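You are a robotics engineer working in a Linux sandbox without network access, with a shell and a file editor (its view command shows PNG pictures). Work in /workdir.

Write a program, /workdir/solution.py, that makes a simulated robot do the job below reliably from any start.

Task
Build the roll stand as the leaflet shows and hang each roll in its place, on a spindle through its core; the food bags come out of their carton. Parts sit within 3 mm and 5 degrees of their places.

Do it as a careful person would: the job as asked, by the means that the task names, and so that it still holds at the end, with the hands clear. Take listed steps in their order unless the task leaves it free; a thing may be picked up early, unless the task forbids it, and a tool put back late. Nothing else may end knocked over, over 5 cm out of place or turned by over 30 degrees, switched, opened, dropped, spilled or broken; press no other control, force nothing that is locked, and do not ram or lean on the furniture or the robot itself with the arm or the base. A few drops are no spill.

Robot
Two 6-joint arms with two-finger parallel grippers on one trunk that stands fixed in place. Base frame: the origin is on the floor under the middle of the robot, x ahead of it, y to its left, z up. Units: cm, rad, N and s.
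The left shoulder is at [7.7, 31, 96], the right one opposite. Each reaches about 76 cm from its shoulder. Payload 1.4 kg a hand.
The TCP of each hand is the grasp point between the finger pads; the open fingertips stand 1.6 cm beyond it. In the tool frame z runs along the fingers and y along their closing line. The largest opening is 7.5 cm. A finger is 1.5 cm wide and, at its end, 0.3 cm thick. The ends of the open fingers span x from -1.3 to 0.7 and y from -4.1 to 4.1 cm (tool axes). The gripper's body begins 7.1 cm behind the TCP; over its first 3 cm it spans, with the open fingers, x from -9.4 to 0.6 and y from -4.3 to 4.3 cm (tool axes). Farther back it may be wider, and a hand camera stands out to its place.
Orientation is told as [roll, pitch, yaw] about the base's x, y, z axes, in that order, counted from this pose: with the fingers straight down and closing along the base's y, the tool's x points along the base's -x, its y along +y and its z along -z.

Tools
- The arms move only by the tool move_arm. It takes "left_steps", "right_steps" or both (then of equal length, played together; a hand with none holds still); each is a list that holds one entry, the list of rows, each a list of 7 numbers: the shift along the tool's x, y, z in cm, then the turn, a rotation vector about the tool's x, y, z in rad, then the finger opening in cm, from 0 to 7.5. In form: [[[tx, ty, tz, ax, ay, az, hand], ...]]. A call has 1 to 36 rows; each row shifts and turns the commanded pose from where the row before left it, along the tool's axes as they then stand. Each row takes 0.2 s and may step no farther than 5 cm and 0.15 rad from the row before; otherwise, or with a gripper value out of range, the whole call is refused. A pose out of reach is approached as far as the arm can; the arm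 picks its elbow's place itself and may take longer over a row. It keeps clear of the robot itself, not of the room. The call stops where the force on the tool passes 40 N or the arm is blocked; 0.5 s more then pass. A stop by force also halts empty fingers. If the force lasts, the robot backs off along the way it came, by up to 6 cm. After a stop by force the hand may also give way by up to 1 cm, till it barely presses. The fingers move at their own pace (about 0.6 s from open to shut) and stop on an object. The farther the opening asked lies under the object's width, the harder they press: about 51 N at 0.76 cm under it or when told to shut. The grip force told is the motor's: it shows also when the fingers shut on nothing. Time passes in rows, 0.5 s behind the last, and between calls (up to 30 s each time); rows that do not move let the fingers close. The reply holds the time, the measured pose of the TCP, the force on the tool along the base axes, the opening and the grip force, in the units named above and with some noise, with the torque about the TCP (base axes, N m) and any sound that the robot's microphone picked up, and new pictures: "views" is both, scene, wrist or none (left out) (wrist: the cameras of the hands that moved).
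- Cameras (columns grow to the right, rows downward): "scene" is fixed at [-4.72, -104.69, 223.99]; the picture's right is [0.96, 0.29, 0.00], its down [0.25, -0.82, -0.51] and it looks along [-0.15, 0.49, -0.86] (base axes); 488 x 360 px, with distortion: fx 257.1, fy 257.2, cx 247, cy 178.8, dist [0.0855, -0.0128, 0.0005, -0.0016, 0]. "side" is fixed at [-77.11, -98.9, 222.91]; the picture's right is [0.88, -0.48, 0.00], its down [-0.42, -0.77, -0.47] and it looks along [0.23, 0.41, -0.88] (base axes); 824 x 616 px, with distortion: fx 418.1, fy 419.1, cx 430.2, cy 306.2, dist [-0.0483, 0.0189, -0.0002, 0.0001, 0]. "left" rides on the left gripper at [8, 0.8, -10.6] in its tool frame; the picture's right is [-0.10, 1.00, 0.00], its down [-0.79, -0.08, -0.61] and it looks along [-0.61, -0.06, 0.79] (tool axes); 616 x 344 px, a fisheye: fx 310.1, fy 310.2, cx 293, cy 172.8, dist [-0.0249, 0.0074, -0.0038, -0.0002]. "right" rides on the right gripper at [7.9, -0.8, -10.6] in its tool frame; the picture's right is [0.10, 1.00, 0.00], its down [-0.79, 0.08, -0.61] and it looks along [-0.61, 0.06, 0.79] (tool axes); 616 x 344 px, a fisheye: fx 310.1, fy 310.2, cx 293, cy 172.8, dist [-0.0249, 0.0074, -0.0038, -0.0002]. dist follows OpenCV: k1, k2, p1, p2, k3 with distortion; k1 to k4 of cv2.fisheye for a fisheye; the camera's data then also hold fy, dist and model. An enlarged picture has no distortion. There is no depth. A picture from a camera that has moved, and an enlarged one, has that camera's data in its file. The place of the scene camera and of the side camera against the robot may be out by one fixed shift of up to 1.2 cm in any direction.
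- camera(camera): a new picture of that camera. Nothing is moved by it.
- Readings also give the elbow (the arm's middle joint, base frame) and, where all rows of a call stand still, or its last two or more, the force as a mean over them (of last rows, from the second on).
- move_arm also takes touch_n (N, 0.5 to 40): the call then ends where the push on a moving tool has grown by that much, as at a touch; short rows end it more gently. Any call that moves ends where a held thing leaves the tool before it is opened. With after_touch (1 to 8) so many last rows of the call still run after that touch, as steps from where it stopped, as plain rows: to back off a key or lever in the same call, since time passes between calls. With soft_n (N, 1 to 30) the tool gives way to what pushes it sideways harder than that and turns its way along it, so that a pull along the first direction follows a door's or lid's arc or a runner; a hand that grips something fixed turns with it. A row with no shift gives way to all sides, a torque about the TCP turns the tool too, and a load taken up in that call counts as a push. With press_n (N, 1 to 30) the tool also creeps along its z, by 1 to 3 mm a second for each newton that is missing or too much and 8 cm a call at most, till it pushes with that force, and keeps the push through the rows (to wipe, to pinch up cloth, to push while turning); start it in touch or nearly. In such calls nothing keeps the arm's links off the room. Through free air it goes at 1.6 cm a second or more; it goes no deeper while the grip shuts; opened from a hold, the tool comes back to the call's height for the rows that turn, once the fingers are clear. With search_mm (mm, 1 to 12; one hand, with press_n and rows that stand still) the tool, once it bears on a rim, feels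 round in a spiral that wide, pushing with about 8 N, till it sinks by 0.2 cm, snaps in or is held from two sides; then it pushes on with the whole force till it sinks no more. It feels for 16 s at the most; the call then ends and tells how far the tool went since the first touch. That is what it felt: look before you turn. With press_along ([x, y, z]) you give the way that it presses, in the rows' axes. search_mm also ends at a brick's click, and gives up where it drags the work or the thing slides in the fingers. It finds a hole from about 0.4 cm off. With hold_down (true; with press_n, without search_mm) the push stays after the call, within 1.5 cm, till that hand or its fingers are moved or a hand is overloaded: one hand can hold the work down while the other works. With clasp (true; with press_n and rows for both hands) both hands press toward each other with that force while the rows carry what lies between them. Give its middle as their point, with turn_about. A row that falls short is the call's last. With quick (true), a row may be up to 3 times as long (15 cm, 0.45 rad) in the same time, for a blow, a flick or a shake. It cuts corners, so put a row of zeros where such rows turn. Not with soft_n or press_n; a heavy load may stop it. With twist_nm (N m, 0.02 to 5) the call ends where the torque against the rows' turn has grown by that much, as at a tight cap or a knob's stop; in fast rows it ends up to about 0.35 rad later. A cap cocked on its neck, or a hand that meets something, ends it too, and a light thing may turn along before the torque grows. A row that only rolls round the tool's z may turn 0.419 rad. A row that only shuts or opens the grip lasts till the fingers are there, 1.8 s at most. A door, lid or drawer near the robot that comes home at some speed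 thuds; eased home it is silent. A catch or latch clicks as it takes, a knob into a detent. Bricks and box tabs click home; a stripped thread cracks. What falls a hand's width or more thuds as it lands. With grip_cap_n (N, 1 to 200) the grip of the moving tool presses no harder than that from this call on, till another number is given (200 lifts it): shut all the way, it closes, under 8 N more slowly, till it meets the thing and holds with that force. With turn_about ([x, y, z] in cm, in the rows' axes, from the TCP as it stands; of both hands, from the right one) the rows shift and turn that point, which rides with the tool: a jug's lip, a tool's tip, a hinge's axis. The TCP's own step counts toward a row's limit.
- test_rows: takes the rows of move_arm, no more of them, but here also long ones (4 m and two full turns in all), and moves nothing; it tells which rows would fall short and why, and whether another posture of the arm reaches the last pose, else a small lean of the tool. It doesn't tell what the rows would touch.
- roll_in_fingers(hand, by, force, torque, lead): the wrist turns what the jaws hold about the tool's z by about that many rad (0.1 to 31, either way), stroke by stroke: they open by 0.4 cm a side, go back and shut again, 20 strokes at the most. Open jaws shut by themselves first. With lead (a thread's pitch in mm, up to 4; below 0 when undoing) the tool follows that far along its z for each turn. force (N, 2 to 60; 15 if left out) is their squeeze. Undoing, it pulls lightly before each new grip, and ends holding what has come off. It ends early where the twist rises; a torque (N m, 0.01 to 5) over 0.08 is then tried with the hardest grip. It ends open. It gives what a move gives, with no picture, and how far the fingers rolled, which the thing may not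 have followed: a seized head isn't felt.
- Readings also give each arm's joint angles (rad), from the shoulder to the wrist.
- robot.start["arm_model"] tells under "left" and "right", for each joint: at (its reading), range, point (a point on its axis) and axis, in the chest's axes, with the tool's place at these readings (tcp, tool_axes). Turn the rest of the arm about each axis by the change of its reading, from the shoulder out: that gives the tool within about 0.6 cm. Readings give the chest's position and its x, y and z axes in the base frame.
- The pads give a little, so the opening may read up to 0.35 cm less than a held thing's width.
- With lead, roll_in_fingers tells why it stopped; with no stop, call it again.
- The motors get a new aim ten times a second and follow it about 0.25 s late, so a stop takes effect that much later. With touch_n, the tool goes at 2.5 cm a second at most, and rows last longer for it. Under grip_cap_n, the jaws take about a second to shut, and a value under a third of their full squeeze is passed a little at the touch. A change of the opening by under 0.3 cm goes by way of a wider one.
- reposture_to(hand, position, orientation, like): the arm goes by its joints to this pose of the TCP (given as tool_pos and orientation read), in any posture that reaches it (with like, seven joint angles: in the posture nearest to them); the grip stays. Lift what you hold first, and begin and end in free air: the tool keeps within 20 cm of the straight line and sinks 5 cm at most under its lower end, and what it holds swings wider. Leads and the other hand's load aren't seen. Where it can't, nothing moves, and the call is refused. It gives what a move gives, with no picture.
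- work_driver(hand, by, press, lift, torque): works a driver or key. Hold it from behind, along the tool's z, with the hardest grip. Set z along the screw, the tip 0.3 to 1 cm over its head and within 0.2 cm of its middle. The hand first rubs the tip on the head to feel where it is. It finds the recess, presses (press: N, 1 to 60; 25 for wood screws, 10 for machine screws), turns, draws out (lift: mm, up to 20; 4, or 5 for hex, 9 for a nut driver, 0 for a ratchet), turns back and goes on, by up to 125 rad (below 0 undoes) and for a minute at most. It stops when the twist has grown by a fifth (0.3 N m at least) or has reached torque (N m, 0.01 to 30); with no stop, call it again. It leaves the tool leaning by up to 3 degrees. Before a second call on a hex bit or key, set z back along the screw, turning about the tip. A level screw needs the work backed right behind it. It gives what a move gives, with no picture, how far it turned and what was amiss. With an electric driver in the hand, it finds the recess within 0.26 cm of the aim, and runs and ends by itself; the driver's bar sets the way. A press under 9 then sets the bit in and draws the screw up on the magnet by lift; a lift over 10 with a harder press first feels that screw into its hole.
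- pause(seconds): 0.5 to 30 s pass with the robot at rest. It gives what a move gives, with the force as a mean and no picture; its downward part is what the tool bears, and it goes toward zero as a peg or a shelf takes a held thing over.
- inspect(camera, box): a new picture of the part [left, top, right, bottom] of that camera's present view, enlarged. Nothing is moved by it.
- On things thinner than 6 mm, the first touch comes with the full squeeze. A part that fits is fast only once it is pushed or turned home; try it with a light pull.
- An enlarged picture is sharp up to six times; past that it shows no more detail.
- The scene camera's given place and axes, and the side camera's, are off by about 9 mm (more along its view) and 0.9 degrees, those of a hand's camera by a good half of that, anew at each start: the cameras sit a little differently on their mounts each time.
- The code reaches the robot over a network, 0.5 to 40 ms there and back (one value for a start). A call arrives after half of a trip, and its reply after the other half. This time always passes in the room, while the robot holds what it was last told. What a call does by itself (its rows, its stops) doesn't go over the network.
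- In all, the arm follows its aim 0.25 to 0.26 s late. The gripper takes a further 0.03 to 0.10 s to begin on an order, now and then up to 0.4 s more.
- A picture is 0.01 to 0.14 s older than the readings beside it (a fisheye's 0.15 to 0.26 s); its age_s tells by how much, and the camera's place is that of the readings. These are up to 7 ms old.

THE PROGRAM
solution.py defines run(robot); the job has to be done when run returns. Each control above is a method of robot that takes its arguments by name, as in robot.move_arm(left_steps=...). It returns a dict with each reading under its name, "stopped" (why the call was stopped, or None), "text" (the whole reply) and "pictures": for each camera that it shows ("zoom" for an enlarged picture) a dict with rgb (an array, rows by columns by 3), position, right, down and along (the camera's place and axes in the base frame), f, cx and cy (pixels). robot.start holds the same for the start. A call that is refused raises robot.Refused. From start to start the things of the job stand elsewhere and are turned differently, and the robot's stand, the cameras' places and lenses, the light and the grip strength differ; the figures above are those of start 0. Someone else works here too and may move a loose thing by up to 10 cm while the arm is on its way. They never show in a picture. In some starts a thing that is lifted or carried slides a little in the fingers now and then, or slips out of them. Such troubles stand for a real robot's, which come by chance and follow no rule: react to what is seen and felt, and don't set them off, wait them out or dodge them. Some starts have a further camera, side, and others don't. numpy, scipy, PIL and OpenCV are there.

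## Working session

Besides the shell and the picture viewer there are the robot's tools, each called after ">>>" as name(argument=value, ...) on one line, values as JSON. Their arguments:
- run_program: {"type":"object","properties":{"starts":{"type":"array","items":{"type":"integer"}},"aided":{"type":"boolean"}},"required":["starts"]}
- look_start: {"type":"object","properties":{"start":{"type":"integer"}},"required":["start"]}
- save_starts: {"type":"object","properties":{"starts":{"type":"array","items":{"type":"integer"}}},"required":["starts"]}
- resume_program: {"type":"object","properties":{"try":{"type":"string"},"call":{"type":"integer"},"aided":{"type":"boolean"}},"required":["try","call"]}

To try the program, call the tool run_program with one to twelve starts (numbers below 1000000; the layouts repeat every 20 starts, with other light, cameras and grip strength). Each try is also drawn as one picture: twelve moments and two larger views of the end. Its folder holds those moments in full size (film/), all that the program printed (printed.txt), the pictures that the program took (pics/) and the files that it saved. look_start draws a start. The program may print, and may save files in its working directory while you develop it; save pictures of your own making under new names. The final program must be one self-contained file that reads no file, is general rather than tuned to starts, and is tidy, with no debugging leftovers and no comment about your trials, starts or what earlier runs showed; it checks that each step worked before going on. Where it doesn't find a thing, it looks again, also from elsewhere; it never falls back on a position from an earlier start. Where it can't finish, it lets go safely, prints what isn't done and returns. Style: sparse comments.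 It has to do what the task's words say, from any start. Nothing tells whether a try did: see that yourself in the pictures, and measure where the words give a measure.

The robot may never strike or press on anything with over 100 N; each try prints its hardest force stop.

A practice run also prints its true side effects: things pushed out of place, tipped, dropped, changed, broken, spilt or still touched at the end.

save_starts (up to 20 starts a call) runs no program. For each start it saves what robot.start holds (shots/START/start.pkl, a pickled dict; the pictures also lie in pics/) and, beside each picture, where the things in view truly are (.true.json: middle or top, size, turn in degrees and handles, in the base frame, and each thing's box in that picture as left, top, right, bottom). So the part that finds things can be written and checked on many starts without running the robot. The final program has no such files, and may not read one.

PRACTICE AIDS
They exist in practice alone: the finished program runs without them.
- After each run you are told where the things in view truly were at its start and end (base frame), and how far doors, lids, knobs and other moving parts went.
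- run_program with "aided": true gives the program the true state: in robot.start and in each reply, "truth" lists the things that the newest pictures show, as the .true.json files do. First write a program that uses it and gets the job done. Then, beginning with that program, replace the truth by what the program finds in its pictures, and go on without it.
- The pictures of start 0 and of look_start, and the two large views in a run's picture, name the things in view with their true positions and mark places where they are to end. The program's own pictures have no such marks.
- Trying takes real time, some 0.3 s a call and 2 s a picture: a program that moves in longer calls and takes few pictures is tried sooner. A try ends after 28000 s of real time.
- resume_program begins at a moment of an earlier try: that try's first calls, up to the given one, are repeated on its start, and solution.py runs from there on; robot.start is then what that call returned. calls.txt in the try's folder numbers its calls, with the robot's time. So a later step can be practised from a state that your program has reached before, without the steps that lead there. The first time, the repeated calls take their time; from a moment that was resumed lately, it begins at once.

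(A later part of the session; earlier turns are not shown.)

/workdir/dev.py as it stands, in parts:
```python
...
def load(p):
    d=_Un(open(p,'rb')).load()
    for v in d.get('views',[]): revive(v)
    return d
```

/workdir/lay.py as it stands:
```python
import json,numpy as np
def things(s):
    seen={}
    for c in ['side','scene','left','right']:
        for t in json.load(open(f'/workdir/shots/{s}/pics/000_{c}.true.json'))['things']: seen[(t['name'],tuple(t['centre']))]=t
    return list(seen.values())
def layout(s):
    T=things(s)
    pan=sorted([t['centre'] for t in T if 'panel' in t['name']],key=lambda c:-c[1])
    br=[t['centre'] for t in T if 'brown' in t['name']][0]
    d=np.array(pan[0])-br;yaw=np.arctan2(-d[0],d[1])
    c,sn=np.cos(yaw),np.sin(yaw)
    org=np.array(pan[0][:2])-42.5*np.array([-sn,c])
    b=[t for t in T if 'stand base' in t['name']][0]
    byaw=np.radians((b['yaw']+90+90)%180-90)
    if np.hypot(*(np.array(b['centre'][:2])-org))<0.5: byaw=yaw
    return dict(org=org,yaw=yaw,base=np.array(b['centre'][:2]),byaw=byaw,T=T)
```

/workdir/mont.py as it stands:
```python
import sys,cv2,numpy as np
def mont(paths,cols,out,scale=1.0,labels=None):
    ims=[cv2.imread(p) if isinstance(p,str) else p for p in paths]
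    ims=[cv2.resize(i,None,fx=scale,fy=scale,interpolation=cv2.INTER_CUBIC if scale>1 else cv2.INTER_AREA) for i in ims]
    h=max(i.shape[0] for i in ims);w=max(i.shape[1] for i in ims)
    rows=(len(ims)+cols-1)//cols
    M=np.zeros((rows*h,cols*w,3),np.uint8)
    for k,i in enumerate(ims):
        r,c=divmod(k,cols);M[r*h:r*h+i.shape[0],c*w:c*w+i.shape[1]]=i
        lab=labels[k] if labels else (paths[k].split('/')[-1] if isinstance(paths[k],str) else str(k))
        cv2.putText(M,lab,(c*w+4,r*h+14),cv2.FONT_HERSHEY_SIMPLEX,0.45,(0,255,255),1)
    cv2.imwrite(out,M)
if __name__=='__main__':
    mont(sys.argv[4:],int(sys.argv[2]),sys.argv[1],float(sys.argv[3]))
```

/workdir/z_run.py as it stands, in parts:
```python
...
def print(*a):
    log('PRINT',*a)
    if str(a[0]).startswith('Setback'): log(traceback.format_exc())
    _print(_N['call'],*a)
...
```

```bash
cd /workdir && cat src/c_vision.py | sed -n 95,306p; cat z_dev.py | head -150
```

```text
            return unit(np.concatenate([m, np.ones_like(m[..., :1])], -1))
        table = np.linspace(0, 1.4, 200)
        angle = np.interp(np.linalg.norm(m, axis=-1, keepdims=True), self.warp(table), table)
        return np.concatenate([unit(m) * np.sin(angle), np.cos(angle)], -1)

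    def shows(self, p, margin=4):
        uv = self.pixels(p)
        return ((uv >= margin) & (uv < self.size - 1 - margin)).all(-1) & (unit(p)[..., 2] > 0.48)

    def grid(self, step):
        """Pixel positions all over the picture."""
        return np.stack(np.meshgrid(*(np.arange(step / 2 - 0.5, n, step) for n in self.size)), -1)


def cast(eye, rays, parts):
    """For rays from a camera at pose eye: the distance, part, colour and normal of what each meets."""
    depth, which = np.full(len(rays), np.inf), np.full(len(rays), -1)
    colour, normal = np.full(len(rays), OTHER), np.tile(Z, (len(rays), 1))
    for k, part in enumerate(parts):
        pose = part.pose
        M = inv(pose) @ eye
        index, t, c, n = part.shape.cast(M[:3, 3], rays @ M[:3, :3].T)
        nearer = t < depth[index]
        index = index[nearer]
        depth[index], which[index], colour[index], normal[index] = t[nearer], k, c[nearer], n[nearer] @ pose[:3, :3].T
    return depth, which, colour, normal


def in_sight(eye, points, parts):
    """Which points, given in the camera's axes, nothing hides."""
    return cast(eye, unit(points), parts)[0] > np.linalg.norm(points, axis=1) - 1.0


def outline(view, parts, wanted):
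    """The marks of the wanted parts that should show as clean edges, and what lies to each side of them."""
    eye, found, parts = view.pose, [], parts + view.blockers
    for k, part in enumerate(parts):
        if part in wanted:
            M = inv(eye) @ part.pose
            points, tangents = part.shape.marks(inv(M)[:3, 3])
            found.append(np.c_[apply(M, points), tangents @ M[:3, :3].T, np.full(len(points), k), tangents[:, 0]])
    found = np.vstack(found)
    found = found[view.shows(found[:, :3], 6)]
    p, owner = found[:, :3], found[:, 6].astype(int)
    uv = view.pixels(p)
    slope = np.stack([view.pixels(p + 1e-3 * axis) - uv for axis in np.eye(3)], -1) * 1e3
    normal = unit(np.einsum("nij,nj->ni", slope, found[:, 3:6])) @ [[0, 1], [-1, 0]]
    cells = np.c_[(uv / 4).round(), (2 * np.abs(normal[:, 0])).round(), owner]
    rays = view.rays(uv[:, None] + normal[:, None] * np.array([-3.2, -0.9, 0.9, 3.2])[:, None])
    depth, which, colour, facing = (a.reshape(len(p), 4, *a.shape[1:]) for a in cast(eye, rays.reshape(-1, 3), parts))
    far = np.linalg.norm(p, axis=1)[:, None]
    bright = np.array([DARK not in part.shape.colours for part in parts])[owner, None]
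    colour = np.where((colour == DARK) & bright & (depth > far + 4), OTHER, colour)
    own = (which[:, 1:3] == owner[:, None]) & (np.abs(depth[:, 1:3] - far) < 0.6 + far * 0.015)
    keep = own.any(1) & (depth[:, 1:3] > far - 0.8 - far * 0.015).all(1)
    surface = np.where(colour == HOLE, CARD, colour)
    keep &= (surface[:, 0] == surface[:, 1]) & (surface[:, 2] == surface[:, 3])
    keep &= ((colour != DARK) | (which == owner[:, None])).all(1) & (colour != DARK).any(1)
    alike = np.einsum("nkd,nkd->nk", facing[:, :3], facing[:, 1:])
    round_side = np.array([isinstance(part.shape, Rod) for part in parts] + [False])[which[:, 1:3]]
    crease = ((alike[:, [0, 2]] > 0.95) | round_side).all(1) & ((alike[:, 1] < 0.8) | (which[:, 1] != which[:, 2]))
    keep = np.flatnonzero(keep & ((colour[:, 1] != colour[:, 2]) | crease))
    keep = keep[np.unique(cells[keep], axis=0, return_index=True)[1]]
    lit = np.where(round_side.any(1), 0, facing[:, 2, 2] - facing[:, 1, 2])
    dark = np.isin(colour[:, 1:3], (DARK, HOLE))
    lit = np.where(dark.any(1), np.where(dark[:, 0], 1, -1), lit)
    pull = np.einsum("ni,nij->nj", normal, slope) @ eye[:3, :3].T
    return dict(point=apply(eye, p[keep]), pull=pull[keep], uv=uv[keep], normal=normal[keep], owner=owner[keep],
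                sides=colour[keep, 1:3], lit=lit[keep], across=np.abs(found[keep, 7]) < 0.5)


def edges_near(view, marks, reach, count=4):
    """For each mark, the offsets (px) of the likeliest edges along its normal, and their merits."""
    steps = np.arange(-reach - 4, reach + 4.1, 0.5)
    uv = marks["uv"][:, None] + marks["normal"][:, None] * steps[:, None]
    beside = marks["normal"][:, None, ::-1] * (1.2, -1.2)
    rgb = sum(sample(view.rgb, uv + k * beside) for k in (-1, 0, 1)) / 3
    rise = gaussian_filter1d(rgb, 1.2, axis=1, order=1) * 2
    light = rise.mean(-1)
    tint = np.linalg.norm(rise - light[..., None], axis=-1)
    rows = np.arange(len(uv))
    differ = ((marks["sides"][:, 0] != marks["sides"][:, 1]) & (marks["sides"].max(1) < DARK))[:, None]
    strength = np.hypot(light * np.where(differ, 0.45, 1), tint * np.where(differ, 2, 1))
    akin = sample(view.akin, uv)
    before, after = akin[rows, :, marks["sides"][:, 0]], akin[rows, :, marks["sides"][:, 1]]
    match = np.roll(before, 5, 1) * np.roll(after, -5, 1)
    swapped = np.roll(before, -5, 1) * np.roll(after, 5, 1)
    same = np.maximum(np.roll(before * after, 5, 1), np.roll(before * after, -5, 1))
    match = np.where(differ, np.maximum(match - 0.6 * np.maximum(swapped, same), 0.15 * match), 0.6 * match)
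    match *= np.where(~differ & (light * marks["lit"][:, None] < 0) & (abs(marks["lit"]) > 0.4)[:, None], 0.3, 1)
    contrast = strength / (rgb.mean(-1) + 25)
    left, right = np.roll(strength, 1, 1), np.roll(strength, -1, 1)
    merit = match * contrast ** 2 / (contrast ** 2 + 0.025 ** 2) * ((strength > left) & (strength >= right))
    merit[:, np.abs(steps) > reach] = 0
    place = steps + 0.25 * np.clip((right - left) / np.maximum(2 * strength - left - right, 1e-6), -1, 1)
    best = np.argsort(-merit * np.exp(-0.5 * (steps / reach) ** 2), axis=1)[:, :count]
    return place[rows[:, None], best], merit[rows[:, None], best]


def spread(*sigmas):
    """A covariance from the shifts' sigmas (cm) and the turns' (degrees)."""
    return np.diag(np.r_[sigmas[:3], np.radians(sigmas[3:])] ** 2)


def carried(cov, T):
    """A covariance of nudges to some frame, told for the frame that lies at T in it."""
    R = T[:3, :3].T
    A = np.block([[R, -R @ np.cross(np.eye(3), T[:3, 3])], [np.zeros((3, 3)), R]])
    return A @ cov @ A.T


class Fit:
    """Moves hands and parts, each within its covariance, till their edges lie on those in the views."""

    def __init__(self, views, parts, wanted, doubts):
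        self.views, self.parts, self.wanted = views, parts, wanted
        self.movers = list(doubts)
        self.origins = [m.place.copy() for m in self.movers]
        self.root = block_diag(*[np.linalg.cholesky(cov + 1e-10 * np.eye(6)) for cov in doubts.values()])
        self.state, self.cov = np.zeros(len(self.root)), np.eye(len(self.root))
        self.information = np.eye(len(self.root))
        for width, starts in ((2.2, 24), (1.6, 6), (1.0, 0), (0.7, 0)):
            if not self.measure(width):
                break
            self.step(width, starts)

    def measure(self, width):
        rows = []
        for number, view in enumerate(self.views):
            marks = outline(view, self.parts, self.wanted)
            if not len(marks["uv"]):
                continue
            J = np.zeros((len(marks["uv"]), len(self.state)))
            for k, mover in enumerate(self.movers):
                moved = np.array([part.rides(mover) for part in self.parts])[marks["owner"]]
                pose = mover.pose
                pull = marks["pull"] @ pose[:3, :3] * (moved - float(view.camera.rides(mover)))[:, None]
                J[:, 6 * k:6 * k + 6] = np.c_[pull, np.cross(apply(inv(pose), marks["point"]), pull)]
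            J = J @ self.root
            doubt = np.sqrt(((J @ self.cov) * J).sum(1))
            reach = int(np.clip(3 * np.percentile(doubt, 97) + 2.5 * width, 4, 45))
            found = edges_near(view, marks, reach, 3 if reach < 10 else 6)
            place, merit = (np.pad(a, ((0, 0), (0, 6 - a.shape[1]))) for a in found)
            noise = np.hypot(0.6, 0.025 * np.linalg.norm(marks["pull"], axis=1))
            rows.append((J, place, merit, noise, marks["owner"], np.full(len(J), number), marks["across"],
                         marks["sides"][:, 0] != marks["sides"][:, 1]))
        self.owner = np.zeros(0, int)
        if rows:
            self.J, place, self.merit, self.noise, self.owner, self.view, self.across, self.bold = (
                np.concatenate(a) for a in zip(*rows))
            self.place = place + (self.J @ self.state)[:, None]
            # Parts with few marks count for more, so that each is fitted in its own right.
            self.weight = np.minimum(1.0, 120 / np.bincount(self.owner)[self.owner]) ** 0.5
        return bool(rows)

    def settle(self, state, widths):
        """Expectation-maximisation from a state; returns its score, the state and its information."""
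        for width in widths:
            sigma = self.noise * width / 0.6
            miss = self.place - (self.J @ state)[:, None]
            odds = self.merit * np.exp(-0.5 * (miss / sigma[:, None]) ** 2)
            total = odds.sum(1) + 0.08
            weight = self.weight * (1 - 0.08 / total) / (2.0 * sigma) ** 2
            mean = (odds * miss).sum(1) / np.maximum(total - 0.08, 1e-9)
            information = np.eye(len(state)) + self.J.T @ (weight[:, None] * self.J)
            state = state + np.linalg.solve(information, self.J.T @ (weight * mean) - state)
        return 0.25 * self.weight @ np.log(total / 0.08) - 0.5 * state @ state, state, information

    def step(self, width, starts):
        root = np.linalg.cholesky(self.cov)
        doubt = np.percentile(np.linalg.norm(self.J @ root, axis=1), 90)
        widths = np.geomspace(max(width, 0.6 * doubt), width, 5)
        tries = [self.settle(self.state, np.r_[widths, width]), self.settle(self.state, [width] * 4)]
        if doubt > 1.2 * width:
            for _ in range(starts):
                tries.append(self.settle(self.state + 1.2 * root @ RANDOM.normal(size=len(root)), widths[1:]))
        for k in range(0, len(root), 6):
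            for _ in range(starts // 4):
                kick = np.zeros(len(root))
                kick[k:k + 6] = 1.3 * RANDOM.normal(size=6)
                tries.append(self.settle(best_of(tries)[1] + root @ kick, [2 * width, width, width]))
        _, self.state, self.information = best_of(tries)
        self.cov = np.linalg.inv(self.information) * 4 + (self.cov * 0.08 if starts else 0)
        for mover, origin, d in zip(self.movers, self.origins, (self.root @ self.state).reshape(-1, 6)):
            mover.place = nudge(origin, d)

    def undo(self, mover):
        mover.place = self.origins[self.movers.index(mover)]

    def support(self, parts, view=None, across=False, clear=0.08):
        """How many marks of these parts were looked for, and the share of them that lie on an edge."""
        mine = np.isin(self.owner, [self.parts.index(p) for p in parts])
        if mine.any():
            mine &= (self.across | (not across)) & (view is None or self.view == self.views.index(view))
        if not mine.any():
            return 0, 0.0
        miss = np.abs(self.place - (self.J @ self.state)[:, None])
        hit = ((miss < 2 * self.noise[:, None]) * np.minimum(1, self.merit / clear)).max(1)
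        weight = np.where(self.bold, 1.0, 0.3)[mine]
        return int(mine.sum()), float(weight @ hit[mine] / weight.sum())

    def shows(self, part):
        """Whether the edges of a part and of what is fixed in it were found, those across their length too."""
        family = [part] + [other for other in self.wanted if other.holder is part and other not in self.movers]
        (count, share), (ends, end_share) = self.support(family), self.support(family, across=True)
        least = {"silver": 0.5, "spindle": 0.65}.get(part.name, 0.6)
        return count >= 8 and share > least and (end_share > 0.35 or ends < 5)

    def doubt(self, mover):
        """The covariance left, in the mover's own axes."""
        rows = self.root[6 * self.movers.index(mover):][:6]
        return rows @ np.linalg.solve(self.information, rows.T)


# ================================================================ development only
import pickle, time, traceback, os
np.set_printoptions(precision=2, suppress=True, linewidth=200)
import warnings; warnings.filterwarnings('ignore')
_T0 = time.time(); _LOG = open("log.txt", "w"); _N = dict(call=0, look=0, t=0.0); _TRUTH = {}
def log(*a):
    _LOG.write(' '.join([f"c{_N['call']}", *map(str, a)]) + '\n'); _LOG.flush()
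def _v(v, n=2): return ','.join(f"{round(float(x), n) + 0:g}" for x in v)
def _fmt(T):
    return f"({_v(T[:3, 3], 1)}|{_v(np.degrees(Rotation.from_matrix(T[:3, :3]).as_euler('xyz')), 0)})"
def _d(d):
    return f"({_v(d[:3])}|{_v(np.degrees(d[3:]), 1)})"
class _Robot:
    def __init__(self, robot): self._r = robot; self.start = robot.start; self.Refused = robot.Refused
    def __getattr__(self, name):
        def f(**kw):
            r = getattr(self._r, name)(**kw); _N['call'] += 1; _N['t'] = r.get('t', _N['t'])
            if 'truth' in r:
                tr = r['truth']; _TRUTH['now'] = tr['things'] if isinstance(tr, dict) else tr
            for k, p in r.get('pictures', {}).items(): _N['pic_' + k] = p
            odd = [l for l in r['text'].split('\n') if not l.startswith(('left_', 'right_', 't:', 'chest', 'left joints', 'right joints')) and l.strip()]
            odd = [l for l in odd if not l.startswith('stops so far')]
            if name == 'move_arm' and (r['stopped'] or (odd and not r.get('pictures'))): log('   reply', r['stopped'], odd)
            return r
        return f
def _overlay(view, parts, wanted):
    m = outline(view, parts, wanted); im = cv2.resize((255 * np.clip(view.rgb[..., ::-1] / 255, 0, 1) ** 0.7).astype(np.uint8), None, fx=1.5, fy=1.5, interpolation=cv2.INTER_CUBIC)
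    if len(m['uv']):
        pl, me = edges_near(view, m, 4, 3); hit = ((np.abs(pl) < 1.3) & (me > 0.06)).any(1)
        for uv, h in zip(m['uv'], hit):
            cv2.circle(im, tuple(((uv + .5) * 24 - 8).astype(int)), 13, (0, 255, 0) if h else (0, 0, 255), -1, cv2.LINE_AA, 4)
    return im
class _Pick(pickle.Pickler):
    def persistent_id(self, o):
        if isinstance(o, _Robot): return 'robot'
        if isinstance(o, Shape):
            for k, v in _SHAPES.items():
                if v is o: return k
        if isinstance(o, type) and o.__name__ in globals() and globals()[o.__name__] is o and o.__module__ == Part.__module__: return 'class:' + o.__name__
    def reducer_override(self, o):
        if isinstance(o, View): return _blank, (View,), {k: (v.astype(np.uint8) if k == 'rgb' else v) for k, v in {**o.__dict__, 'rgb': o.rgb.clip(0, 255).round()}.items() if k not in ('colours', 'akin')}
        return NotImplemented
_blank = object.__new__
_SHAPES = {**{k: v for k, v in globals().items() if isinstance(v, Shape)}, **{'roll:' + k: v for k, v in ROLLS.items()}, **{f'finger:{k}': v for k, v in FINGERS.items()}}
def dump(name, o):
    with open(name + '.pkl', 'wb') as f: _Pick(f).dump(o)
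_fit_init = Fit.__init__
def _fit(self, views, parts, wanted, doubts, *a, **k):
    t = time.time(); _N['look'] += 1; n = _N['look']
    if KEEP: dump(f"fit{n:03d}", dict(views=views, parts=parts, wanted=wanted, doubts=doubts))
    _fit_init(self, views, parts, wanted, doubts, *a, **k)
    if any(m.name == 'camera' and m.holder is None for m in doubts): _N['look'] -= 1; return
    log(f" fit{n} {time.time() - t:.1f}s", *[f"{c}:{s:.2f}" for c, s in (self.support(wanted, v) for v in views)])
    for m, o in zip(self.movers, self.origins):
        ps = [p for p in wanted if p.rides(m)] if isinstance(m, Part) else []
        sup = ' '.join(f"{c}:{s:.2f}" for c, s in (self.support(ps), self.support(ps, across=True))) if ps else ''
        minor = isinstance(m, Part) and m.doubt is not None and np.allclose(doubts[m], loosened(m, m.doubt))
        log(f"    {'~' if minor else '*'}{m.name} {_d(offset(o, m.place))} sd {_d(np.sqrt(np.diag(self.doubt(m))))} {sup}")
    cv2.imwrite(f"fit{n:03d}.jpg", np.vstack([cv2.resize(i, (924, i.shape[0] * 924 // i.shape[1])) for i in (_overlay(v, parts, wanted) for v in views)]), [cv2.IMWRITE_JPEG_QUALITY, 85])
Fit.__init__ = _fit
KEEP = True
def _trace(cls, *names):
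    for name in names:
        def wrap_(f, name=name):
            def g(self, *a, **k):
                def show(x): return x.label if hasattr(x, 'label') else x.name if hasattr(x, 'name') else _fmt(x) if isinstance(x, np.ndarray) and x.shape == (4, 4) else f"{x:.2f}" if isinstance(x, float) else x if isinstance(x, (str, int, bool)) else '.'
                log(name, *map(show, a), {kk: show(v) for kk, v in k.items()} or '')
                try: r = f(self, *a, **k)
                except Trouble as e:
                    log('  !!', name, e); raise
                if name in ('settle', 'slide', 'go'):
                    h = a[0]; tg = [x for x in a[1:] if isinstance(x, np.ndarray)][-1]
                    log('    ->', r or '', 'off', _d(offset(tg, h.pose) @ block_diag(tg[:3, :3].T, tg[:3, :3].T)), 'F', _v(h.force, 0), 'w', h.width)
                elif name == 'jaws': log('    -> w', a[0].width)
                elif isinstance(r, (float, bool, str, int, np.bool_)): log('    ->', round(r, 2) if isinstance(r, float) else r, *([_fmt(a[0].place)] if name == 'try_place' else []))
                return r
            return g
        if hasattr(cls, name): setattr(cls, name, wrap_(getattr(cls, name)))
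_trace(Job,'go','park','calibrate','find_board','watch','slide','settle','jaws','find','scan','try_place','let_go','insert','align','fill','recheck','rise',
       'lift','put_down','put_back','show','line_up','run_in','thread','centre','hang','unpack','move_carton','load','enter','audit','seek','sight','forget','locate')
```

```bash
cd /workdir && python3 lg.py 025_start15 0 | cut -c1-200 | grep -n "spindle\|PRINT" | tail -50; cat t_y.py; ls runs/025_start15/step*; sed -n 150,260p z_dev.py | cut -c1-260
```

```text
9:31 RACK spindle (0,17.9,1.8|0,0,0) True
10:31 RACK spindle (0,21.2,1.8|0,0,0) True
11:31 RACK spindle (0,24.5,1.8|0,0,0) False
12:31 RACK spindle (0,27.8,1.8|0,0,0) True
19:31 FOUND spindle (7.9,51.8,-0.6|0,0,163)
36:164 TAKE left spindle x-12.3 z0.4 l0.6 s0.0
37:174 thread silver spindle
39:199 MOVED roll spindle -3.4,-7.3,10.7 tilt 15 near 0,17.9,1.8
40:226 PRINT Setback: the spindle of the silver roll does not settle in its slots.
47:266 TAKE left spindle x-12.3 z0.4 l0.6 s0.0
48:275 thread brown spindle
50:295 WRONG spindle (-3.3,-1.5,13.1) tilt 72 h 1.5 err (1.1,0,0.2|-0.1)
51:300 MOVED roll spindle -4.1,-1.8,9.5 tilt 75 near -3.4,-7.3,10.7
52:303 WRONG spindle (-3.7,-1.7,13.1) tilt 72 h 1.5 err (1.4,0,0.1|0.2)
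53:314 PRINT Setback: the brown does not show over its place.
55:318 WRONG spindle (-3.7,-1.7,14.9) tilt 42 h 1.8 err (1.6,-0.1,0.2|-0.1) -> True -> True
58:332 MOVED roll spindle -3.6,-1.7,9.5 tilt 45 near -4.1,-1.8,9.5
62:354 TAKE left spindle x-12.3 z0.9 l0.6 s-0.6
63:363 thread blue spindle
65:387 MOVED roll spindle -3.7,3.9,8.3 tilt 32 near -3.6,-1.7,9.5
72:425 forget spindle
73:425 PRINT Setback: no hand can bring the spindle to its place.
76:432 FOUND spindle (7.9,51.9,-0.7|0,0,163)
78:432 forget spindle
79:432 PRINT Setback: no hand can bring the spindle to its place.
85:449 FOUND spindle (7.9,52,-0.7|0,0,163)
88:460 forget spindle
89:460 PRINT Setback: no hand can bring the spindle to its place.
91:473 FOUND spindle (7.9,52,-0.7|0,0,162)
93:473 forget spindle
94:473 PRINT Setback: no hand can bring the spindle to its place.
100:490 FOUND spindle (7.8,52,-0.7|0,0,163)
103:500 forget spindle
104:500 PRINT Setback: no hand can bring the spindle to its place.
107:509 FOUND spindle (7.8,52,-0.8|0,0,163)
109:509 forget spindle
110:509 PRINT Setback: no hand can bring the spindle to its place.
114:524 FOUND spindle (7.9,52,-0.7|0,0,162)
117:533 forget spindle
118:533 PRINT Setback: no hand can bring the spindle to its place.
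122:542 FOUND spindle (8,52,-0.8|0,0,162)
124:542 forget spindle
125:542 PRINT Setback: no hand can bring the spindle to its place.
128:552 PRINT Not done: white roll.
from dev import *
import sys
d=load(sys.argv[1]);c=d['cell'];seat=c.notches[0]
part=c.named('rail')[0];goals=[c.base.pose@seat.places];opt=usual_grips(part)
for h in c.hands:
    m=c.rate(h,part,opt,goals,np.inf);k=np.argsort(-m)[:4]
    print(h.name,np.isfinite(m).sum(),m[k],[ (opt[0][i][:3,3].round(1),opt[0][i][:3,2].round(2)) for i in k if np.isfinite(m[i])])
    room=h.reaches(goals[0][:,None]@opt[0]).max(0);print(' room',np.sort(room)[::-1][:8])
for i in range(4):
    t=time.time();r=c.plan(part,opt,goals,c.hands);print(round(r[0],2),r[1] and [s[0].name for s in r[1]],f'{time.time()-t:.0f}s')
runs/025_start15/step031.pkl
runs/025_start15/step060.pkl
runs/025_start15/step088.pkl
runs/025_start15/step126.pkl
runs/025_start15/step153.pkl
runs/025_start15/step226.pkl
runs/025_start15/step233.pkl
runs/025_start15/step256.pkl
runs/025_start15/step314.pkl
runs/025_start15/step322.pkl
runs/025_start15/step342.pkl
runs/025_start15/step395.pkl
runs/025_start15/step425.pkl
runs/025_start15/step432.pkl
runs/025_start15/step449.pkl
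runs/025_start15/step460.pkl
runs/025_start15/step473.pkl
runs/025_start15/step490.pkl
runs/025_start15/step500.pkl
runs/025_start15/step509.pkl
runs/025_start15/step524.pkl
runs/025_start15/step533.pkl
runs/025_start15/step542.pkl
```

```bash
cd /workdir && ls runs/025_start15 | grep -v "^fit\|^step\|^det\|^reloc"; ls runs/025_start15/film | head -20; ls runs/025_start15/pics | tail -5;  sed -n '66,200p' z_dev.py | cut -c1-330; cat z_run.py
```

```text
calls.txt
film
film.png
log.txt
pics
printed.txt
solution.py
00_0s.png
01_52s.png
02_113s.png
03_147s.png
04_214s.png
05_307s.png
06_438s.png
07_604s.png
08_842s.png
09_992s.png
10_1164s.png
11_1331s.png
593_left.png
596_left.json
596_left.png
599_right.json
599_right.png
        def wrap_(f, name=name):
            def g(self, *a, **k):
                def show(x): return x.label if hasattr(x, 'label') else x.name if hasattr(x, 'name') else _fmt(x) if isinstance(x, np.ndarray) and x.shape == (4, 4) else f"{x:.2f}" if isinstance(x, float) else x if isinstance(x, (str, int, bool)) else '.'
                log(name, *map(show, a), {kk: show(v) for kk, v in k.items()} or '')
                try: r = f(self, *a, **k)
                except Trouble as e:
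                    log('  !!', name, e); raise
                if name in ('settle', 'slide', 'go'):
                    h = a[0]; tg = [x for x in a[1:] if isinstance(x, np.ndarray)][-1]
                    log('    ->', r or '', 'off', _d(offset(tg, h.pose) @ block_diag(tg[:3, :3].T, tg[:3, :3].T)), 'F', _v(h.force, 0), 'w', h.width)
                elif name == 'jaws': log('    -> w', a[0].width)
                elif isinstance(r, (float, bool, str, int, np.bool_)): log('    ->', round(r, 2) if isinstance(r, float) else r, *([_fmt(a[0].place)] if name == 'try_place' else []))
                return r
            return g
        if hasattr(cls, name): setattr(cls, name, wrap_(getattr(cls, name)))
_trace(Job,'go','park','calibrate','find_board','watch','slide','settle','jaws','find','scan','try_place','let_go','insert','align','fill','recheck','rise',
       'lift','put_down','put_back','show','line_up','run_in','thread','centre','hang','unpack','move_carton','load','enter','audit','seek','sight','forget','locate')
_KEY=dict(base='stand base',panel='panel',rail='rail',spindle='spindle',carton='carton',silver='silver',brown='brown',blue='blue',white='white')
def _true_board(T):
    pan=sorted([t['centre'] for t in T if 'panel' in t['name']],key=lambda c:-c[1]);br=[t['centre'] for t in T if 'brown' in t['name']]
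    if len(pan)<2 or not br: return None
    d=np.array(pan[0])-br[0];yaw=np.arctan2(-d[0],d[1])
    return flat_pose(*(np.array(pan[0][:2])-42.5*np.array([-np.sin(yaw),np.cos(yaw)])),BOARD_Z,yaw)
def _truth(self,parts,tag='=TRUE'):
    B=_TRUTH.get('board')
    if B is None or 'now' not in _TRUTH: return
    for p in parts:
        if not isinstance(p,Part): continue
        mid=apply(inv(self.board.pose)@p.pose,(p.shape.low+p.shape.high)/2)
        c=[(apply(inv(B),t['centre']),t) for t in _TRUTH['now'] if _KEY.get(p.name,'?') in t['name'] and not (p.name=='white' and 'carton' in t['name'])]
        if c:
            v,t=min(c,key=lambda a:np.linalg.norm(a[0]-mid))
            dy=(np.degrees(heading(inv(self.board.pose)@p.pose))-t['yaw']+np.degrees(heading(B))+45)%90-45
            bad=np.linalg.norm(mid-v)>(1.5 if p.name=='carton' else 0.7) or (abs(dy)>3 and abs(p.pose[2,0])<0.5 and abs(p.pose[2,1])<0.2)
            log(f"    {'WRONG' if bad and tag=='=SEEN' else tag} {p.name} ({_v(v,1)}) tilt {t['tilt']} h {t['foot_top_z'][1]-t['foot_top_z'][0]:.1f} err ({_v(mid-v,1)}|{dy:.1f})")
def _after(name,fn):
    old=getattr(Job,name)
    def g(self,*a,**k):
        r=old(self,*a,**k);fn(self,r,*a,**k);return r
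    setattr(Job,name,g)
def _before(name,fn):
    old=getattr(Job,name)
    def g(self,*a,**k):
        fn(self,*a,**k);return old(self,*a,**k)
    setattr(Job,name,g)
_after('recheck',lambda s,r,hands,doubts,views=None:_truth(s,list(doubts)+[t for t in s.limbs(*s.hands) if t in s.things and t not in doubts],'=SEEN' if r else '=TRUE'))
_after('find',lambda s,r,part,g:(log('FOUND' if r else 'NOTFOUND',part.name,_fmt(part.place)),_truth(s,[part],'=SEEN')))
_before('let_go',lambda s,hand,holder:log('RELEASE',hand.held.name,_d(offset(np.eye(4),inv(holder.pose)@hand.held.pose)),'F',_v(hand.force,0)))
_before('take',lambda s,hand,part,g:log('TAKE',hand.name,part.name,f"x{-g[0,3]*np.sign(g[0,0]):.1f} z{g[2,3]:.1f} l{np.arcsin(-g[0,2]*np.sign(g[0,0])):.1f} s{np.arcsin(g[2,1]):.1f}"))
def _dump(s,what):
    keep,s.recent=s.recent,[];dump(f"step{_N['call']:03d}",dict(cell=s,truth=_TRUTH,n=_N));s.recent=keep;log(what,f"t={_N['t']:.0f}")
_before('step',lambda s:_dump(s,'STEP'))
_before('recover',lambda s,n:_dump(s,f'RECOVER {n}'))
_rel=Job.relocate
def _r(s,part,views,bias):
    p=part.place;dump(f"reloc{_N['call']:03d}",dict(cell=s,part=part,views=views,truth=_TRUTH));_rel(s,part,views,bias);log('RELOCATE',part.name,_d(offset(p,part.place)))
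Job.relocate=_r
_det=Job.detect
def _dd(s,part,views,guesses):
    if s.base is not None and (_N['call']>40 or part.name in ('carton','white','spindle')): dump(f"det{_N['call']:03d}{part.name}",dict(cell=s,part=part,views=views,guesses=guesses,truth=_TRUTH))
    return _det(s,part,views,guesses)
Job.detect=_dd
_LAST={}
def _moved(s,r,control,**k):
    B=_TRUTH.get('board')
    if B is None or not r.get('pictures') or 'now' not in _TRUTH: return
    held=[(t.name,apply(inv(s.board.pose)@t.pose,(t.shape.low+t.shape.high)/2)) for t in s.things if any(t.rides(h) for h in s.hands)]
    for t in _TRUTH['now']:
        c=apply(inv(B),t['centre']);old=_LAST.setdefault(t['name'],[])
        if any(_KEY[n] in t['name'] and np.linalg.norm(m-c)<8 for n,m in held): continue
        if all(np.linalg.norm(c-o)>0.22 for o in old):
            if _N['call']>30: log('    MOVED',t['name'],_v(c,1),'tilt',t['tilt'],'near',_v(min(old,key=lambda o:np.linalg.norm(o-c)),1) if old else '')
            old.append(c)
_after('call',_moved)
_rack=Job.in_rack
def _rk(s,part):
    r=_rack(s,part);log('RACK',part.name,_fmt(part.place),r);return r
Job.in_rack=_rk
_print=print
def print(*a):
    log('PRINT',*a)
    if str(a[0]).startswith('Setback'): log(traceback.format_exc())
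    _print(_N['call'],*a)
KEEP=False
class _Un(pickle.Unpickler):
    def persistent_load(s,k): return None if k=='robot' else globals()[k[6:]] if k.startswith('class:') else _SHAPES.get(k)
RESUME=None
#RESUME#
_run=run
def run(robot):
    global Job
    r=_Robot(robot)
    if RESUME:
        d=_Un(open(RESUME,'rb')).load();c=d['cell'];c.robot=r;c.recent=[];_TRUTH.update(d['truth']);_N.update(d['n'])
        _J=Job;Job=lambda r:c
    elif 'truth' in robot.start:
        tr=robot.start['truth'];_TRUTH['board']=_true_board(tr['things'] if isinstance(tr,dict) else tr)
    try: _run(r)
    except Exception as e: log(traceback.format_exc());_print('CRASH',_N['call'],repr(e))
    _print(_N['call'],_N['t'],round(time.time()-_T0))
```

```bash
cd /workdir && python3 lg.py 025_start15 2 186 233 | cut -c1-200 | grep -v "\*left\|\*right\|SEEN base"
```

```text
== runs/025_start15/log.txt
186 RELEASE spindle (0,0.1,-0.28|-0.2,0,179.6) F -1,-1,0
186 let_go left silver
187 jaws left 4.70 -> w 4.66
188 slide left (44.2,1.3,97.8|170,35,104) ->  off (0.04,-0.13,-0.16|0.1,0.2,-0.1) F -4,4,-3 w 4.66 -> -0.0 -> -0.0
189 hang right silver roll
189 go right (47.2,-14.6,91.2|-168,24,-171)
189 park left ->  off (-0.1,0.12,-0.12|0.4,0.6,0.3) F -1,0,0 w 3.5
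191 watch left
191 go left (49.6,0.2,90.5|-146,-3,-154) ->  off (-0.14,-0.16,0.07|0.1,0.2,0.1) F -1,0,1 w 4.66
192 align right (8.4,0,15.1|0,0,90) 0.40
192 settle right (47.2,-14.6,89.9|-168,24,-171) 0.40 14
194 fit71 1.2s 593:0.91 619:0.95
194 *base (-0.07,-0.02,0.01|0.1,-0.1,-0.2) 673:0.96 161:0.98
194 *silver (-0.03,0,-0.02|0,0.1,0.1) 73:0.74 29:0.99
194 =SEEN silver (-3.5,-7.4,14.8) tilt 10 h 4.4 err (-0.1,-0.1,0.2|-0.1)
194 =SEEN spindle (-3.5,-7.4,14.1) tilt 6 h 1.7 err (-0.1,-0.1,0.2|-0.1)
194 settle right (47.1,-14.5,89.3|-167,24,-171) 0.15
197 slide right (47.1,-14.5,85.6|-167,24,-171) ->  off (0.12,0.06,0.22|0,-0.5,0) F 1,0,-1 w 3.5
199 MOVED roll spindle -3.4,-7.3,10.7 tilt 15 near 0,17.9,1.8
199 fit72 0.9s 473:0.92 564:0.94
199 *spindle (0,0,0|0,0,0) 0:0.00 0:0.00
199 *base (0,0.02,0|0,0,0) 620:0.94 142:0.92
199 *silver (0.05,-0.01,0.05|0,0.1,0) 57:0.58 23:0.73
199 fit73 1.1s 475:0.94 567:0.94
199 *spindle (0,0,0|0,0,0) 0:0.00 0:0.00
199 *base (-0.01,0.02,-0.01|0.1,0.1,0.1) 623:0.94 143:0.93
199 *silver (0.07,-0.07,-0.08|0,-0.7,0.5) 62:0.66 22:0.83
199 =TRUE silver (-3.4,-7.2,10.7) tilt 11 h 4.7 err (0,-0.2,0.3|-0.3)
199 =TRUE spindle (-3.4,-7.3,10.7) tilt 15 h 1.5 err (0,-0.1,0.1|-0.3)
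199 =TRUE base (-3.6,0.9,1.4) tilt 0 h 2.8 err (-0.1,0,0.1|-0.3)
199 slide right (47.3,-14.4,90.2|-167,24,-171) ->  off (-0.13,0.11,-0.13|-0.1,0.1,0.2) F 4,2,-2 w 3.5
200 align right (8.4,0,15.1|0,0,90) 0.30
200 settle right (47.1,-14.5,89.9|-167,24,-171) 0.30 14
201 fit74 1.2s 592:0.90 629:0.95
201 *base (0,0.02,-0.01|0,0,0) 673:0.95 159:0.95
201 *silver (0.02,0,-0.01|0,0.1,0) 71:0.69 31:0.95
201 =SEEN silver (-3.4,-7.3,14.9) tilt 11 h 4.6 err (-0.1,0,0.2|-0.1)
201 =SEEN spindle (-3.4,-7.3,14.2) tilt 16 h 2.0 err (-0.1,0,0.2|-0.1)
201 settle right (47.1,-14.5,89.3|-167,24,-171) 0.15
203 slide right (47.2,-14.5,85.6|-167,24,-171) ->  off (0.12,-0.01,0.1|0.1,0,-0.1) F 3,3,0 w 3.5
205 fit75 2.2s 475:0.93 570:0.93
205 *spindle (0,0,-0.01|0,0,0) 1:1.00 0:0.00
205 *base (-0.01,0,0|0,0,0.1) 623:0.93 145:0.93
205 *silver (0.03,0,0.03|0,-0.1,0) 56:0.70 22:0.89
205 fit76 2.8s 469:0.95 571:0.93
205 *spindle (0,0,-0.01|0,0,0) 1:1.00 0:0.00
205 *base (-0.01,-0.01,0|0.1,0.1,0.1) 622:0.93 144:0.93
205 *silver (0.04,-0.08,-0.14|0,-1.2,0.6) 60:0.74 22:0.89
205 =TRUE silver (-3.3,-7.4,10.6) tilt 11 h 4.5 err (-0.1,0,0.2|-0.3)
205 =TRUE spindle (-3.4,-7.5,10.7) tilt 15 h 1.5 err (0,0.1,0.1|-0.3)
205 =TRUE base (-3.6,0.9,1.4) tilt 0 h 2.8 err (0,0,0.1|-0.3)
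205 slide right (47.3,-14.5,90|-168,24,-171) ->  off (-0.09,0.03,-0.06|-0.1,0.2,0) F -2,-1,-5 w 3.5
206 align right (8.4,0,15.1|0,0,90) 0.30
206 settle right (47.1,-14.5,89.9|-167,24,-171) 0.30 14
207 fit77 1.1s 578:0.92 624:0.95
207 *base (0,-0.01,0.01|0,0,0) 670:0.95 160:0.95
207 *silver (-0.01,0,0.01|0,0,0) 70:0.69 31:0.91
207 =SEEN silver (-3.3,-7.4,14.7) tilt 11 h 4.4 err (-0.1,0,0.2|-0.3)
207 =SEEN spindle (-3.3,-7.4,14) tilt 15 h 1.8 err (-0.1,-0.1,0.2|-0.3)
207 settle right (47.1,-14.5,89.3|-167,24,-171) 0.15
208 slide right (47.1,-14.5,85.6|-167,24,-171) ->  off (-0.03,0.05,0.11|0.3,-0.4,0.1) F 1,0,0 w 3.5
210 fit78 1.6s 461:0.94 564:0.94
210 *spindle (0,0,0|0,0,0) 0:0.00 0:0.00
210 *base (-0.01,-0.01,0|0,0,0.1) 623:0.94 144:0.94
210 *silver (0.03,0,0.02|0,-0.1,0) 55:0.68 22:0.88
210 fit79 1.9s 461:0.94 564:0.94
210 *spindle (0,0,0|0,0,0) 0:0.00 0:0.00
210 *base (-0.01,0,-0.01|0.1,0.1,0.1) 622:0.94 143:0.94
210 *silver (0.03,-0.03,-0.04|0,-0.6,0.3) 58:0.70 22:0.88
210 =TRUE silver (-3.4,-7.4,10.7) tilt 10 h 4.6 err (-0.2,0,0.2|-0.2)
210 =TRUE spindle (-3.4,-7.5,10.7) tilt 15 h 1.5 err (-0.2,0.1,0.1|-0.3)
210 =TRUE base (-3.6,0.9,1.4) tilt 0 h 2.8 err (0,0,0.1|-0.3)
210 slide right (47.1,-14.5,90|-168,24,-171) ->  off (-0.05,-0.04,-0.27|-0.1,0.3,0) F -3,-1,-3 w 3.5
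211 align right (8.4,0,15.1|0,0,90) 0.30
211 settle right (47.1,-14.5,89.9|-167,24,-171) 0.30 14
212 fit80 2.3s 582:0.93 618:0.95
212 *base (-0.01,0.01,-0.01|0,0,0.1) 674:0.96 163:0.93
212 *silver (0.03,0,0.01|0,0,0) 74:0.72 32:0.94
212 =SEEN silver (-3.5,-7.5,14.6) tilt 11 h 4.5 err (-0.1,0,0.3|-0.3)
212 =SEEN spindle (-3.4,-7.4,13.9) tilt 13 h 1.9 err (-0.1,-0.1,0.3|-0.3)
212 settle right (47,-14.5,89.3|-167,24,-171) 0.15
214 slide right (47.1,-14.5,85.6|-167,24,-171) ->  off (0.02,0.01,-0.07|0,-0.1,0) F 6,3,-1 w 3.5
216 fit81 0.9s 458:0.93 556:0.92
216 *spindle (0,0,0|0,0,0) 0:0.00 0:0.00
216 *base (-0.01,0,0|0,0,0) 616:0.92 141:0.90
216 *silver (0.01,0,0.05|0,0.1,0) 59:0.62 22:0.89
216 fit82 0.8s 463:0.92 557:0.92
216 *spindle (0,0,0|0,0,0) 0:0.00 0:0.00
216 *base (-0.01,0.01,0|0.1,0.1,0) 618:0.91 142:0.89
216 *silver (0.03,-0.11,-0.14|0,-1,0.7) 62:0.62 22:0.89
216 =TRUE silver (-3.5,-7.4,10.5) tilt 11 h 4.5 err (-0.1,0,0.2|-0.3)
216 =TRUE spindle (-3.4,-7.4,10.7) tilt 15 h 1.5 err (-0.1,0,0.1|-0.2)
216 =TRUE base (-3.6,0.9,1.4) tilt 0 h 2.8 err (0,0,0.1|-0.2)
216 slide right (47.1,-14.5,89.8|-167,24,-171) ->  off (-0.1,-0.09,-0.32|-0.1,0.4,0.1) F 3,1,-2 w 3.5
217 align right (8.4,0,15.1|0,0,90) 0.30
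217 settle right (47.1,-14.5,89.9|-167,24,-171) 0.30 14
220 fit83 0.9s 572:0.94 611:0.95
220 *base (0,0.02,-0.01|0,0,0) 662:0.96 158:0.95
220 *silver (-0.02,0,0|0,0,0) 73:0.73 31:0.92
220 =SEEN silver (-3.5,-7.3,14.8) tilt 11 h 4.4 err (-0.1,0,0.2|-0.3)
220 =SEEN spindle (-3.4,-7.3,14.1) tilt 14 h 1.8 err (0,0,0.2|-0.3)
220 settle right (46.9,-14.5,89.3|-167,24,-171) 0.15
221 slide right (47,-14.5,85.6|-167,24,-171) ->  off (0.1,-0.01,0.18|0.1,-0.4,-0.1) F 0,0,0 w 3.5
223 fit84 0.8s 461:0.96 558:0.92
223 *spindle (0,0,0|0,0,0) 0:0.00 0:0.00
223 *base (0,0,0.01|0,0,0) 618:0.94 140:0.93
223 *silver (0.01,0,0.04|0,0,0) 55:0.63 21:0.79
223 fit85 0.8s 463:0.97 558:0.93
223 *spindle (0,0,0|0,0,0) 0:0.00 0:0.00
223 *base (0,0,0.01|0.1,0.1,0.1) 618:0.93 138:0.94
223 *silver (0,-0.05,-0.06|0,-0.6,0.4) 57:0.69 20:0.83
223 =TRUE silver (-3.5,-7.3,10.7) tilt 11 h 4.6 err (-0.1,-0.1,0.2|-0.3)
223 =TRUE spindle (-3.3,-7.3,10.7) tilt 15 h 1.5 err (-0.1,-0.1,0.1|-0.3)
223 =TRUE base (-3.6,0.9,1.4) tilt 0 h 2.8 err (0,0,0|-0.3)
223 slide right (47.1,-14.5,90.1|-167,24,-171) ->  off (0.01,-0.12,-0.12|-0.1,0.2,0) F 0,0,-3 w 3.5
224 align right (8.4,0,15.1|0,0,90) 0.30
224 settle right (47.1,-14.4,89.9|-167,24,-171) 0.30 14
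225 fit86 1.0s 576:0.93 620:0.95
225 *base (0.01,0.01,0.01|0,0,0) 672:0.96 162:0.96
225 *silver (-0.01,0,0|0,0,0) 71:0.73 29:0.97
225 =SEEN silver (-3.5,-7.5,14.9) tilt 11 h 4.5 err (-0.1,0,0.2|-0.2)
225 =SEEN spindle (-3.4,-7.5,14.2) tilt 16 h 1.9 err (0,0,0.2|-0.3)
225 slide right (47.1,-14.6,94.7|-167,24,-171) ->  off (-0.09,-0.11,-0.02|0,0.1,0.1) F -3,-2,-6 w 3.5
226 !! hang the spindle of the silver roll does not settle in its slots
226 PRINT Setback: the spindle of the silver roll does not settle in its slots.
226 RECOVER 1 t=585
227 rise left 1.50
228 rise right 1.50
228 seek left silver
229 fit87 1.1s 700:0.96 519:0.95
229 *silver (-0.02,0,-0.02|0,0,0) 76:0.88 29:0.99
229 =SEEN silver (-3.6,-7.6,19.7) tilt 11 h 4.4 err (-0.1,0,0.2|-0.2)
229 =SEEN spindle (-3.5,-7.6,19) tilt 16 h 1.9 err (0,0,0.2|-0.2) -> True -> True
229 seek left spindle
230 fit88 1.0s 700:0.97 516:0.96
230 *spindle (0.05,-0.03,0.01|0,-0.1,-0.1) 9:1.00 5:1.00
230 *silver (-0.01,0,0|0,0,0) 77:0.90 29:0.99
230 =SEEN spindle (-3.5,-7.6,19) tilt 16 h 2.0 err (0,0,0.2|-0.3)
230 =SEEN silver (-3.6,-7.6,19.7) tilt 11 h 4.4 err (-0.1,0,0.2|-0.2) -> False
230 watch left
230 go left (48.5,5.6,100.5|150,15,36) ->  off (-0.13,0.2,-0.17|0.1,0.1,-0.1) F 4,-2,1 w 4.66
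232 fit89 1.3s 772:0.93 544:0.96
232 *spindle (-0.1,-0.13,-0.05|0,-0.3,-0.1) 25:0.92 12:0.83
232 *silver (0.02,-0.01,-0.05|0,-0.3,0) 109:0.90 45:0.87
232 =SEEN spindle (-3.5,-7.6,19) tilt 16 h 2.0 err (-0.1,-0.2,0.1|-0.4)
232 =SEEN silver (-3.6,-7.6,19.7) tilt 11 h 4.5 err (-0.1,0,0.1|-0.1) -> True -> True
232 seek left base
233 fit90 0.8s 773:0.93
233 *base (0,-0.05,0.01|-0.1,-0.1,0.1) 525:0.95 163:0.88
233 =SEEN spindle (-3.4,-7.6,19) tilt 16 h 1.9 err (-0.2,-0.2,0.1|-0.3)
233 =SEEN silver (-3.6,-7.6,19.7) tilt 11 h 4.5 err (-0.1,0,0.1|-0.1) -> True -> True
233 STEP t=600
233 load silver roll
233 hang right silver roll
233 go right (47.1,-14.5,91.4|-167,23,-171)
```

```bash
cd /workdir && cat dev.py; python3 - <<'E'
from dev import *
import glob
f=sorted(glob.glob('runs/025_start21/step*.pkl'))[-1]
d=load(f)
for t in d['truth']['now']: print(t)
E
```

```text
"""offline helpers"""
import glob,pickle,json,time
for f in sorted(glob.glob('/workdir/src/[a-y]_*.py')): exec(compile(open(f).read(),f,'exec'))
from lay import layout
from mont import mont
np.set_printoptions(precision=2,suppress=True,linewidth=170)
def rpy(p,o):
    T=shift(*p);T[:3,:3]=Rotation.from_euler('xyz',o).as_matrix();return T@FINGERS_DOWN
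class H:
    def __init__(s,pose,mount): s.place=pose;s.mount=mount
    @property
    def pose(s): return s.place
def hand_parts(h,w):
    return [Part('f',FINGERS[s],shift(0,s*w/2,0),h) for s in(-1,1)]+[Part('palm',PALM,np.eye(4),h)]
def truth_parts(s):
    L=layout(s);B=flat_pose(*L['org'],BOARD_Z,L['yaw'])
    P=[Part('board',BOARD,B),Part('rack',RACK,B),Part('leaflet',LEAFLET,B),Part('base',BASE,flat_pose(*L['base'],BOARD_Z,L['byaw']))]
    for t in L['T']:
        n=t['name'];c=t['centre'];y=np.radians(t['yaw'])
        if abs(wrap(y-L['yaw']))<0.012:y=L['yaw']
        if 'panel' in n:P.append(Part('panel',PANEL,flat_pose(c[0],c[1],75,y)))
        if 'rail' in n:P.append(Part('rail',RAIL,flat_pose(c[0],c[1],75.5,y)))
        if 'spindle' in n:P.append(Part('spindle',SPINDLE,flat_pose(*c,y)))
        if 'carton' in n:P+= [Part('carton',CARTON,B@shift(0.3,-40.7,0)),Part('flap',FLAP,B@shift(0.3,-40.7,0))]
        for k in ROLLS:
            if n.startswith(k):P.append(Part(k,ROLLS[k],flat_pose(*c,y)))
    return P
def draw(view,parts,wanted=None,sc=2,gamma=0.7):
    m=outline(view,parts,wanted or parts);pl,me=edges_near(view,m,4,3)
    im=cv2.resize((255*(view.rgb[...,::-1]/255)**gamma).astype(np.uint8),None,fx=sc,fy=sc,interpolation=cv2.INTER_CUBIC)
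    hit=((np.abs(pl)<1.3)&(me>0.06)).any(1)
    for uv,h,sd in zip(m['uv'],hit,m['sides']):
        cv2.circle(im,tuple(((uv+.5)*sc*16-8).astype(int)),14,((0,255,0) if sd[0]!=sd[1] else (255,200,0)) if h else (0,0,255),-1,cv2.LINE_AA,4)
    return im
PAL=np.array([(60,160,60),(60,200,240),(20,80,170),(240,140,40),(170,170,170),(0,0,0),(255,0,255)],np.float32)
def classes(view): return (view.colours@PAL[:6]).astype(np.uint8)
def bgr(view,g=0.7): return (255*(view.rgb[...,::-1]/255)**g).astype(np.uint8)
class R: pass
_SH={**{k:v for k,v in list(globals().items()) if isinstance(v,Shape)},**{'roll:'+k:v for k,v in ROLLS.items()},**{f'finger:{k}':v for k,v in FINGERS.items()}}
class _Un(pickle.Unpickler):
    def persistent_load(s,k): return None if k=='robot' else globals()[k[6:]] if k.startswith('class:') else _SH.get(k)
def revive(v):
    rgb=v.rgb;cam,bl=v.camera,v.blockers;pic=dict(rgb=rgb,f=v.focal[0],fy=v.focal[1],cx=v.centre[0]+.5,cy=v.centre[1]+.5)
    if v.dist is not None: pic.update(dist=v.dist,model='fisheye')
    G=cv2.GaussianBlur;cv2.GaussianBlur=lambda a,*k:a
    try: v.__init__(pic,cam,np.ones(3,np.float32))
    finally: cv2.GaussianBlur=G
    v.blockers=bl
def load(p):
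    d=_Un(open(p,'rb')).load()
    for v in d.get('views',[]): revive(v)
    return d
{'name': 'roll stand base', 'centre': [42.8, 6.2, 76.1], 'size': [26.2, 29.6, 2.8], 'yaw': -87.0, 'tilt': 0, 'foot_top_z': [74.7, 77.5]}
{'name': 'slotted side panel', 'centre': [42.1, 17.3, 82.4], 'size': [28.0, 1.0, 11.8], 'yaw': 3.0, 'tilt': 0, 'foot_top_z': [76.5, 88.3]}
{'name': 'notched tie rail', 'centre': [30.5, 5.5, 80.9], 'size': [26.0, 0.8, 3.2], 'yaw': -87.0, 'tilt': 0, 'foot_top_z': [79.3, 82.5]}
{'name': 'slotted side panel', 'centre': [43.3, -5.0, 82.4], 'size': [28.0, 1.0, 11.8], 'yaw': 3.0, 'tilt': 0, 'foot_top_z': [76.5, 88.3]}
{'name': 'notched tie rail', 'centre': [54.9, 6.8, 86.3], 'size': [26.0, 0.8, 3.2], 'yaw': -87.0, 'tilt': 0, 'foot_top_z': [84.7, 87.9]}
{'name': 'roll spindle', 'centre': [39.8, 6.3, 83.0], 'size': [26.2, 1.2, 1.2], 'yaw': -87.0, 'tilt': 15, 'foot_top_z': [82.2, 83.7]}
{'name': 'white food bag roll', 'centre': [34.3, 5.6, 81.0], 'size': [20.0, 4.0, 4.0], 'yaw': 93.0, 'tilt': 6, 'foot_top_z': [78.8, 83.2]}
{'name': 'roll spindle', 'centre': [45.6, 6.4, 84.2], 'size': [26.2, 1.2, 1.2], 'yaw': -87.0, 'tilt': 45, 'foot_top_z': [83.3, 85.0]}
{'name': 'blue cling film roll', 'centre': [39.9, 6.2, 82.3], 'size': [20.0, 3.6, 3.6], 'yaw': 93.0, 'tilt': 15, 'foot_top_z': [80.0, 84.5]}
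{'name': 'roll spindle', 'centre': [51.1, 6.7, 85.4], 'size': [26.2, 1.2, 1.2], 'yaw': -87.0, 'tilt': 15, 'foot_top_z': [84.7, 86.2]}
{'name': 'brown baking paper roll', 'centre': [45.5, 6.3, 83.5], 'size': [20.0, 4.3, 4.3], 'yaw': 94.0, 'tilt': 10, 'foot_top_z': [81.0, 86.0]}
{'name': 'roll spindle', 'centre': [34.3, 5.7, 81.7], 'size': [26.2, 1.2, 1.2], 'yaw': -87.0, 'tilt': 75, 'foot_top_z': [81.0, 82.5]}
{'name': 'silver foil roll', 'centre': [51.1, 6.6, 84.8], 'size': [20.0, 3.5, 3.5], 'yaw': 94.0, 'tilt': 34, 'foot_top_z': [82.3, 87.2]}
{'name': 'opened carton', 'centre': [45.1, -34.5, 78.3], 'size': [5.4, 21.5, 7.2], 'yaw': -87.0, 'tilt': 0, 'foot_top_z': [74.7, 81.9]}
{'name': 'green parts board', 'centre': [53.3, 6.7, 75.1], 'size': [90.0, 56.0, 3.2], 'yaw': -87.0, 'tilt': 0, 'foot_top_z': [73.5, 76.7]}
{'name': 'roll stand leaflet', 'centre': [72.2, -14.4, 88.0], 'size': [42.0, 19.3, 26.5], 'yaw': -87.0, 'tilt': 0, 'foot_top_z': [74.7, 101.2]}
```

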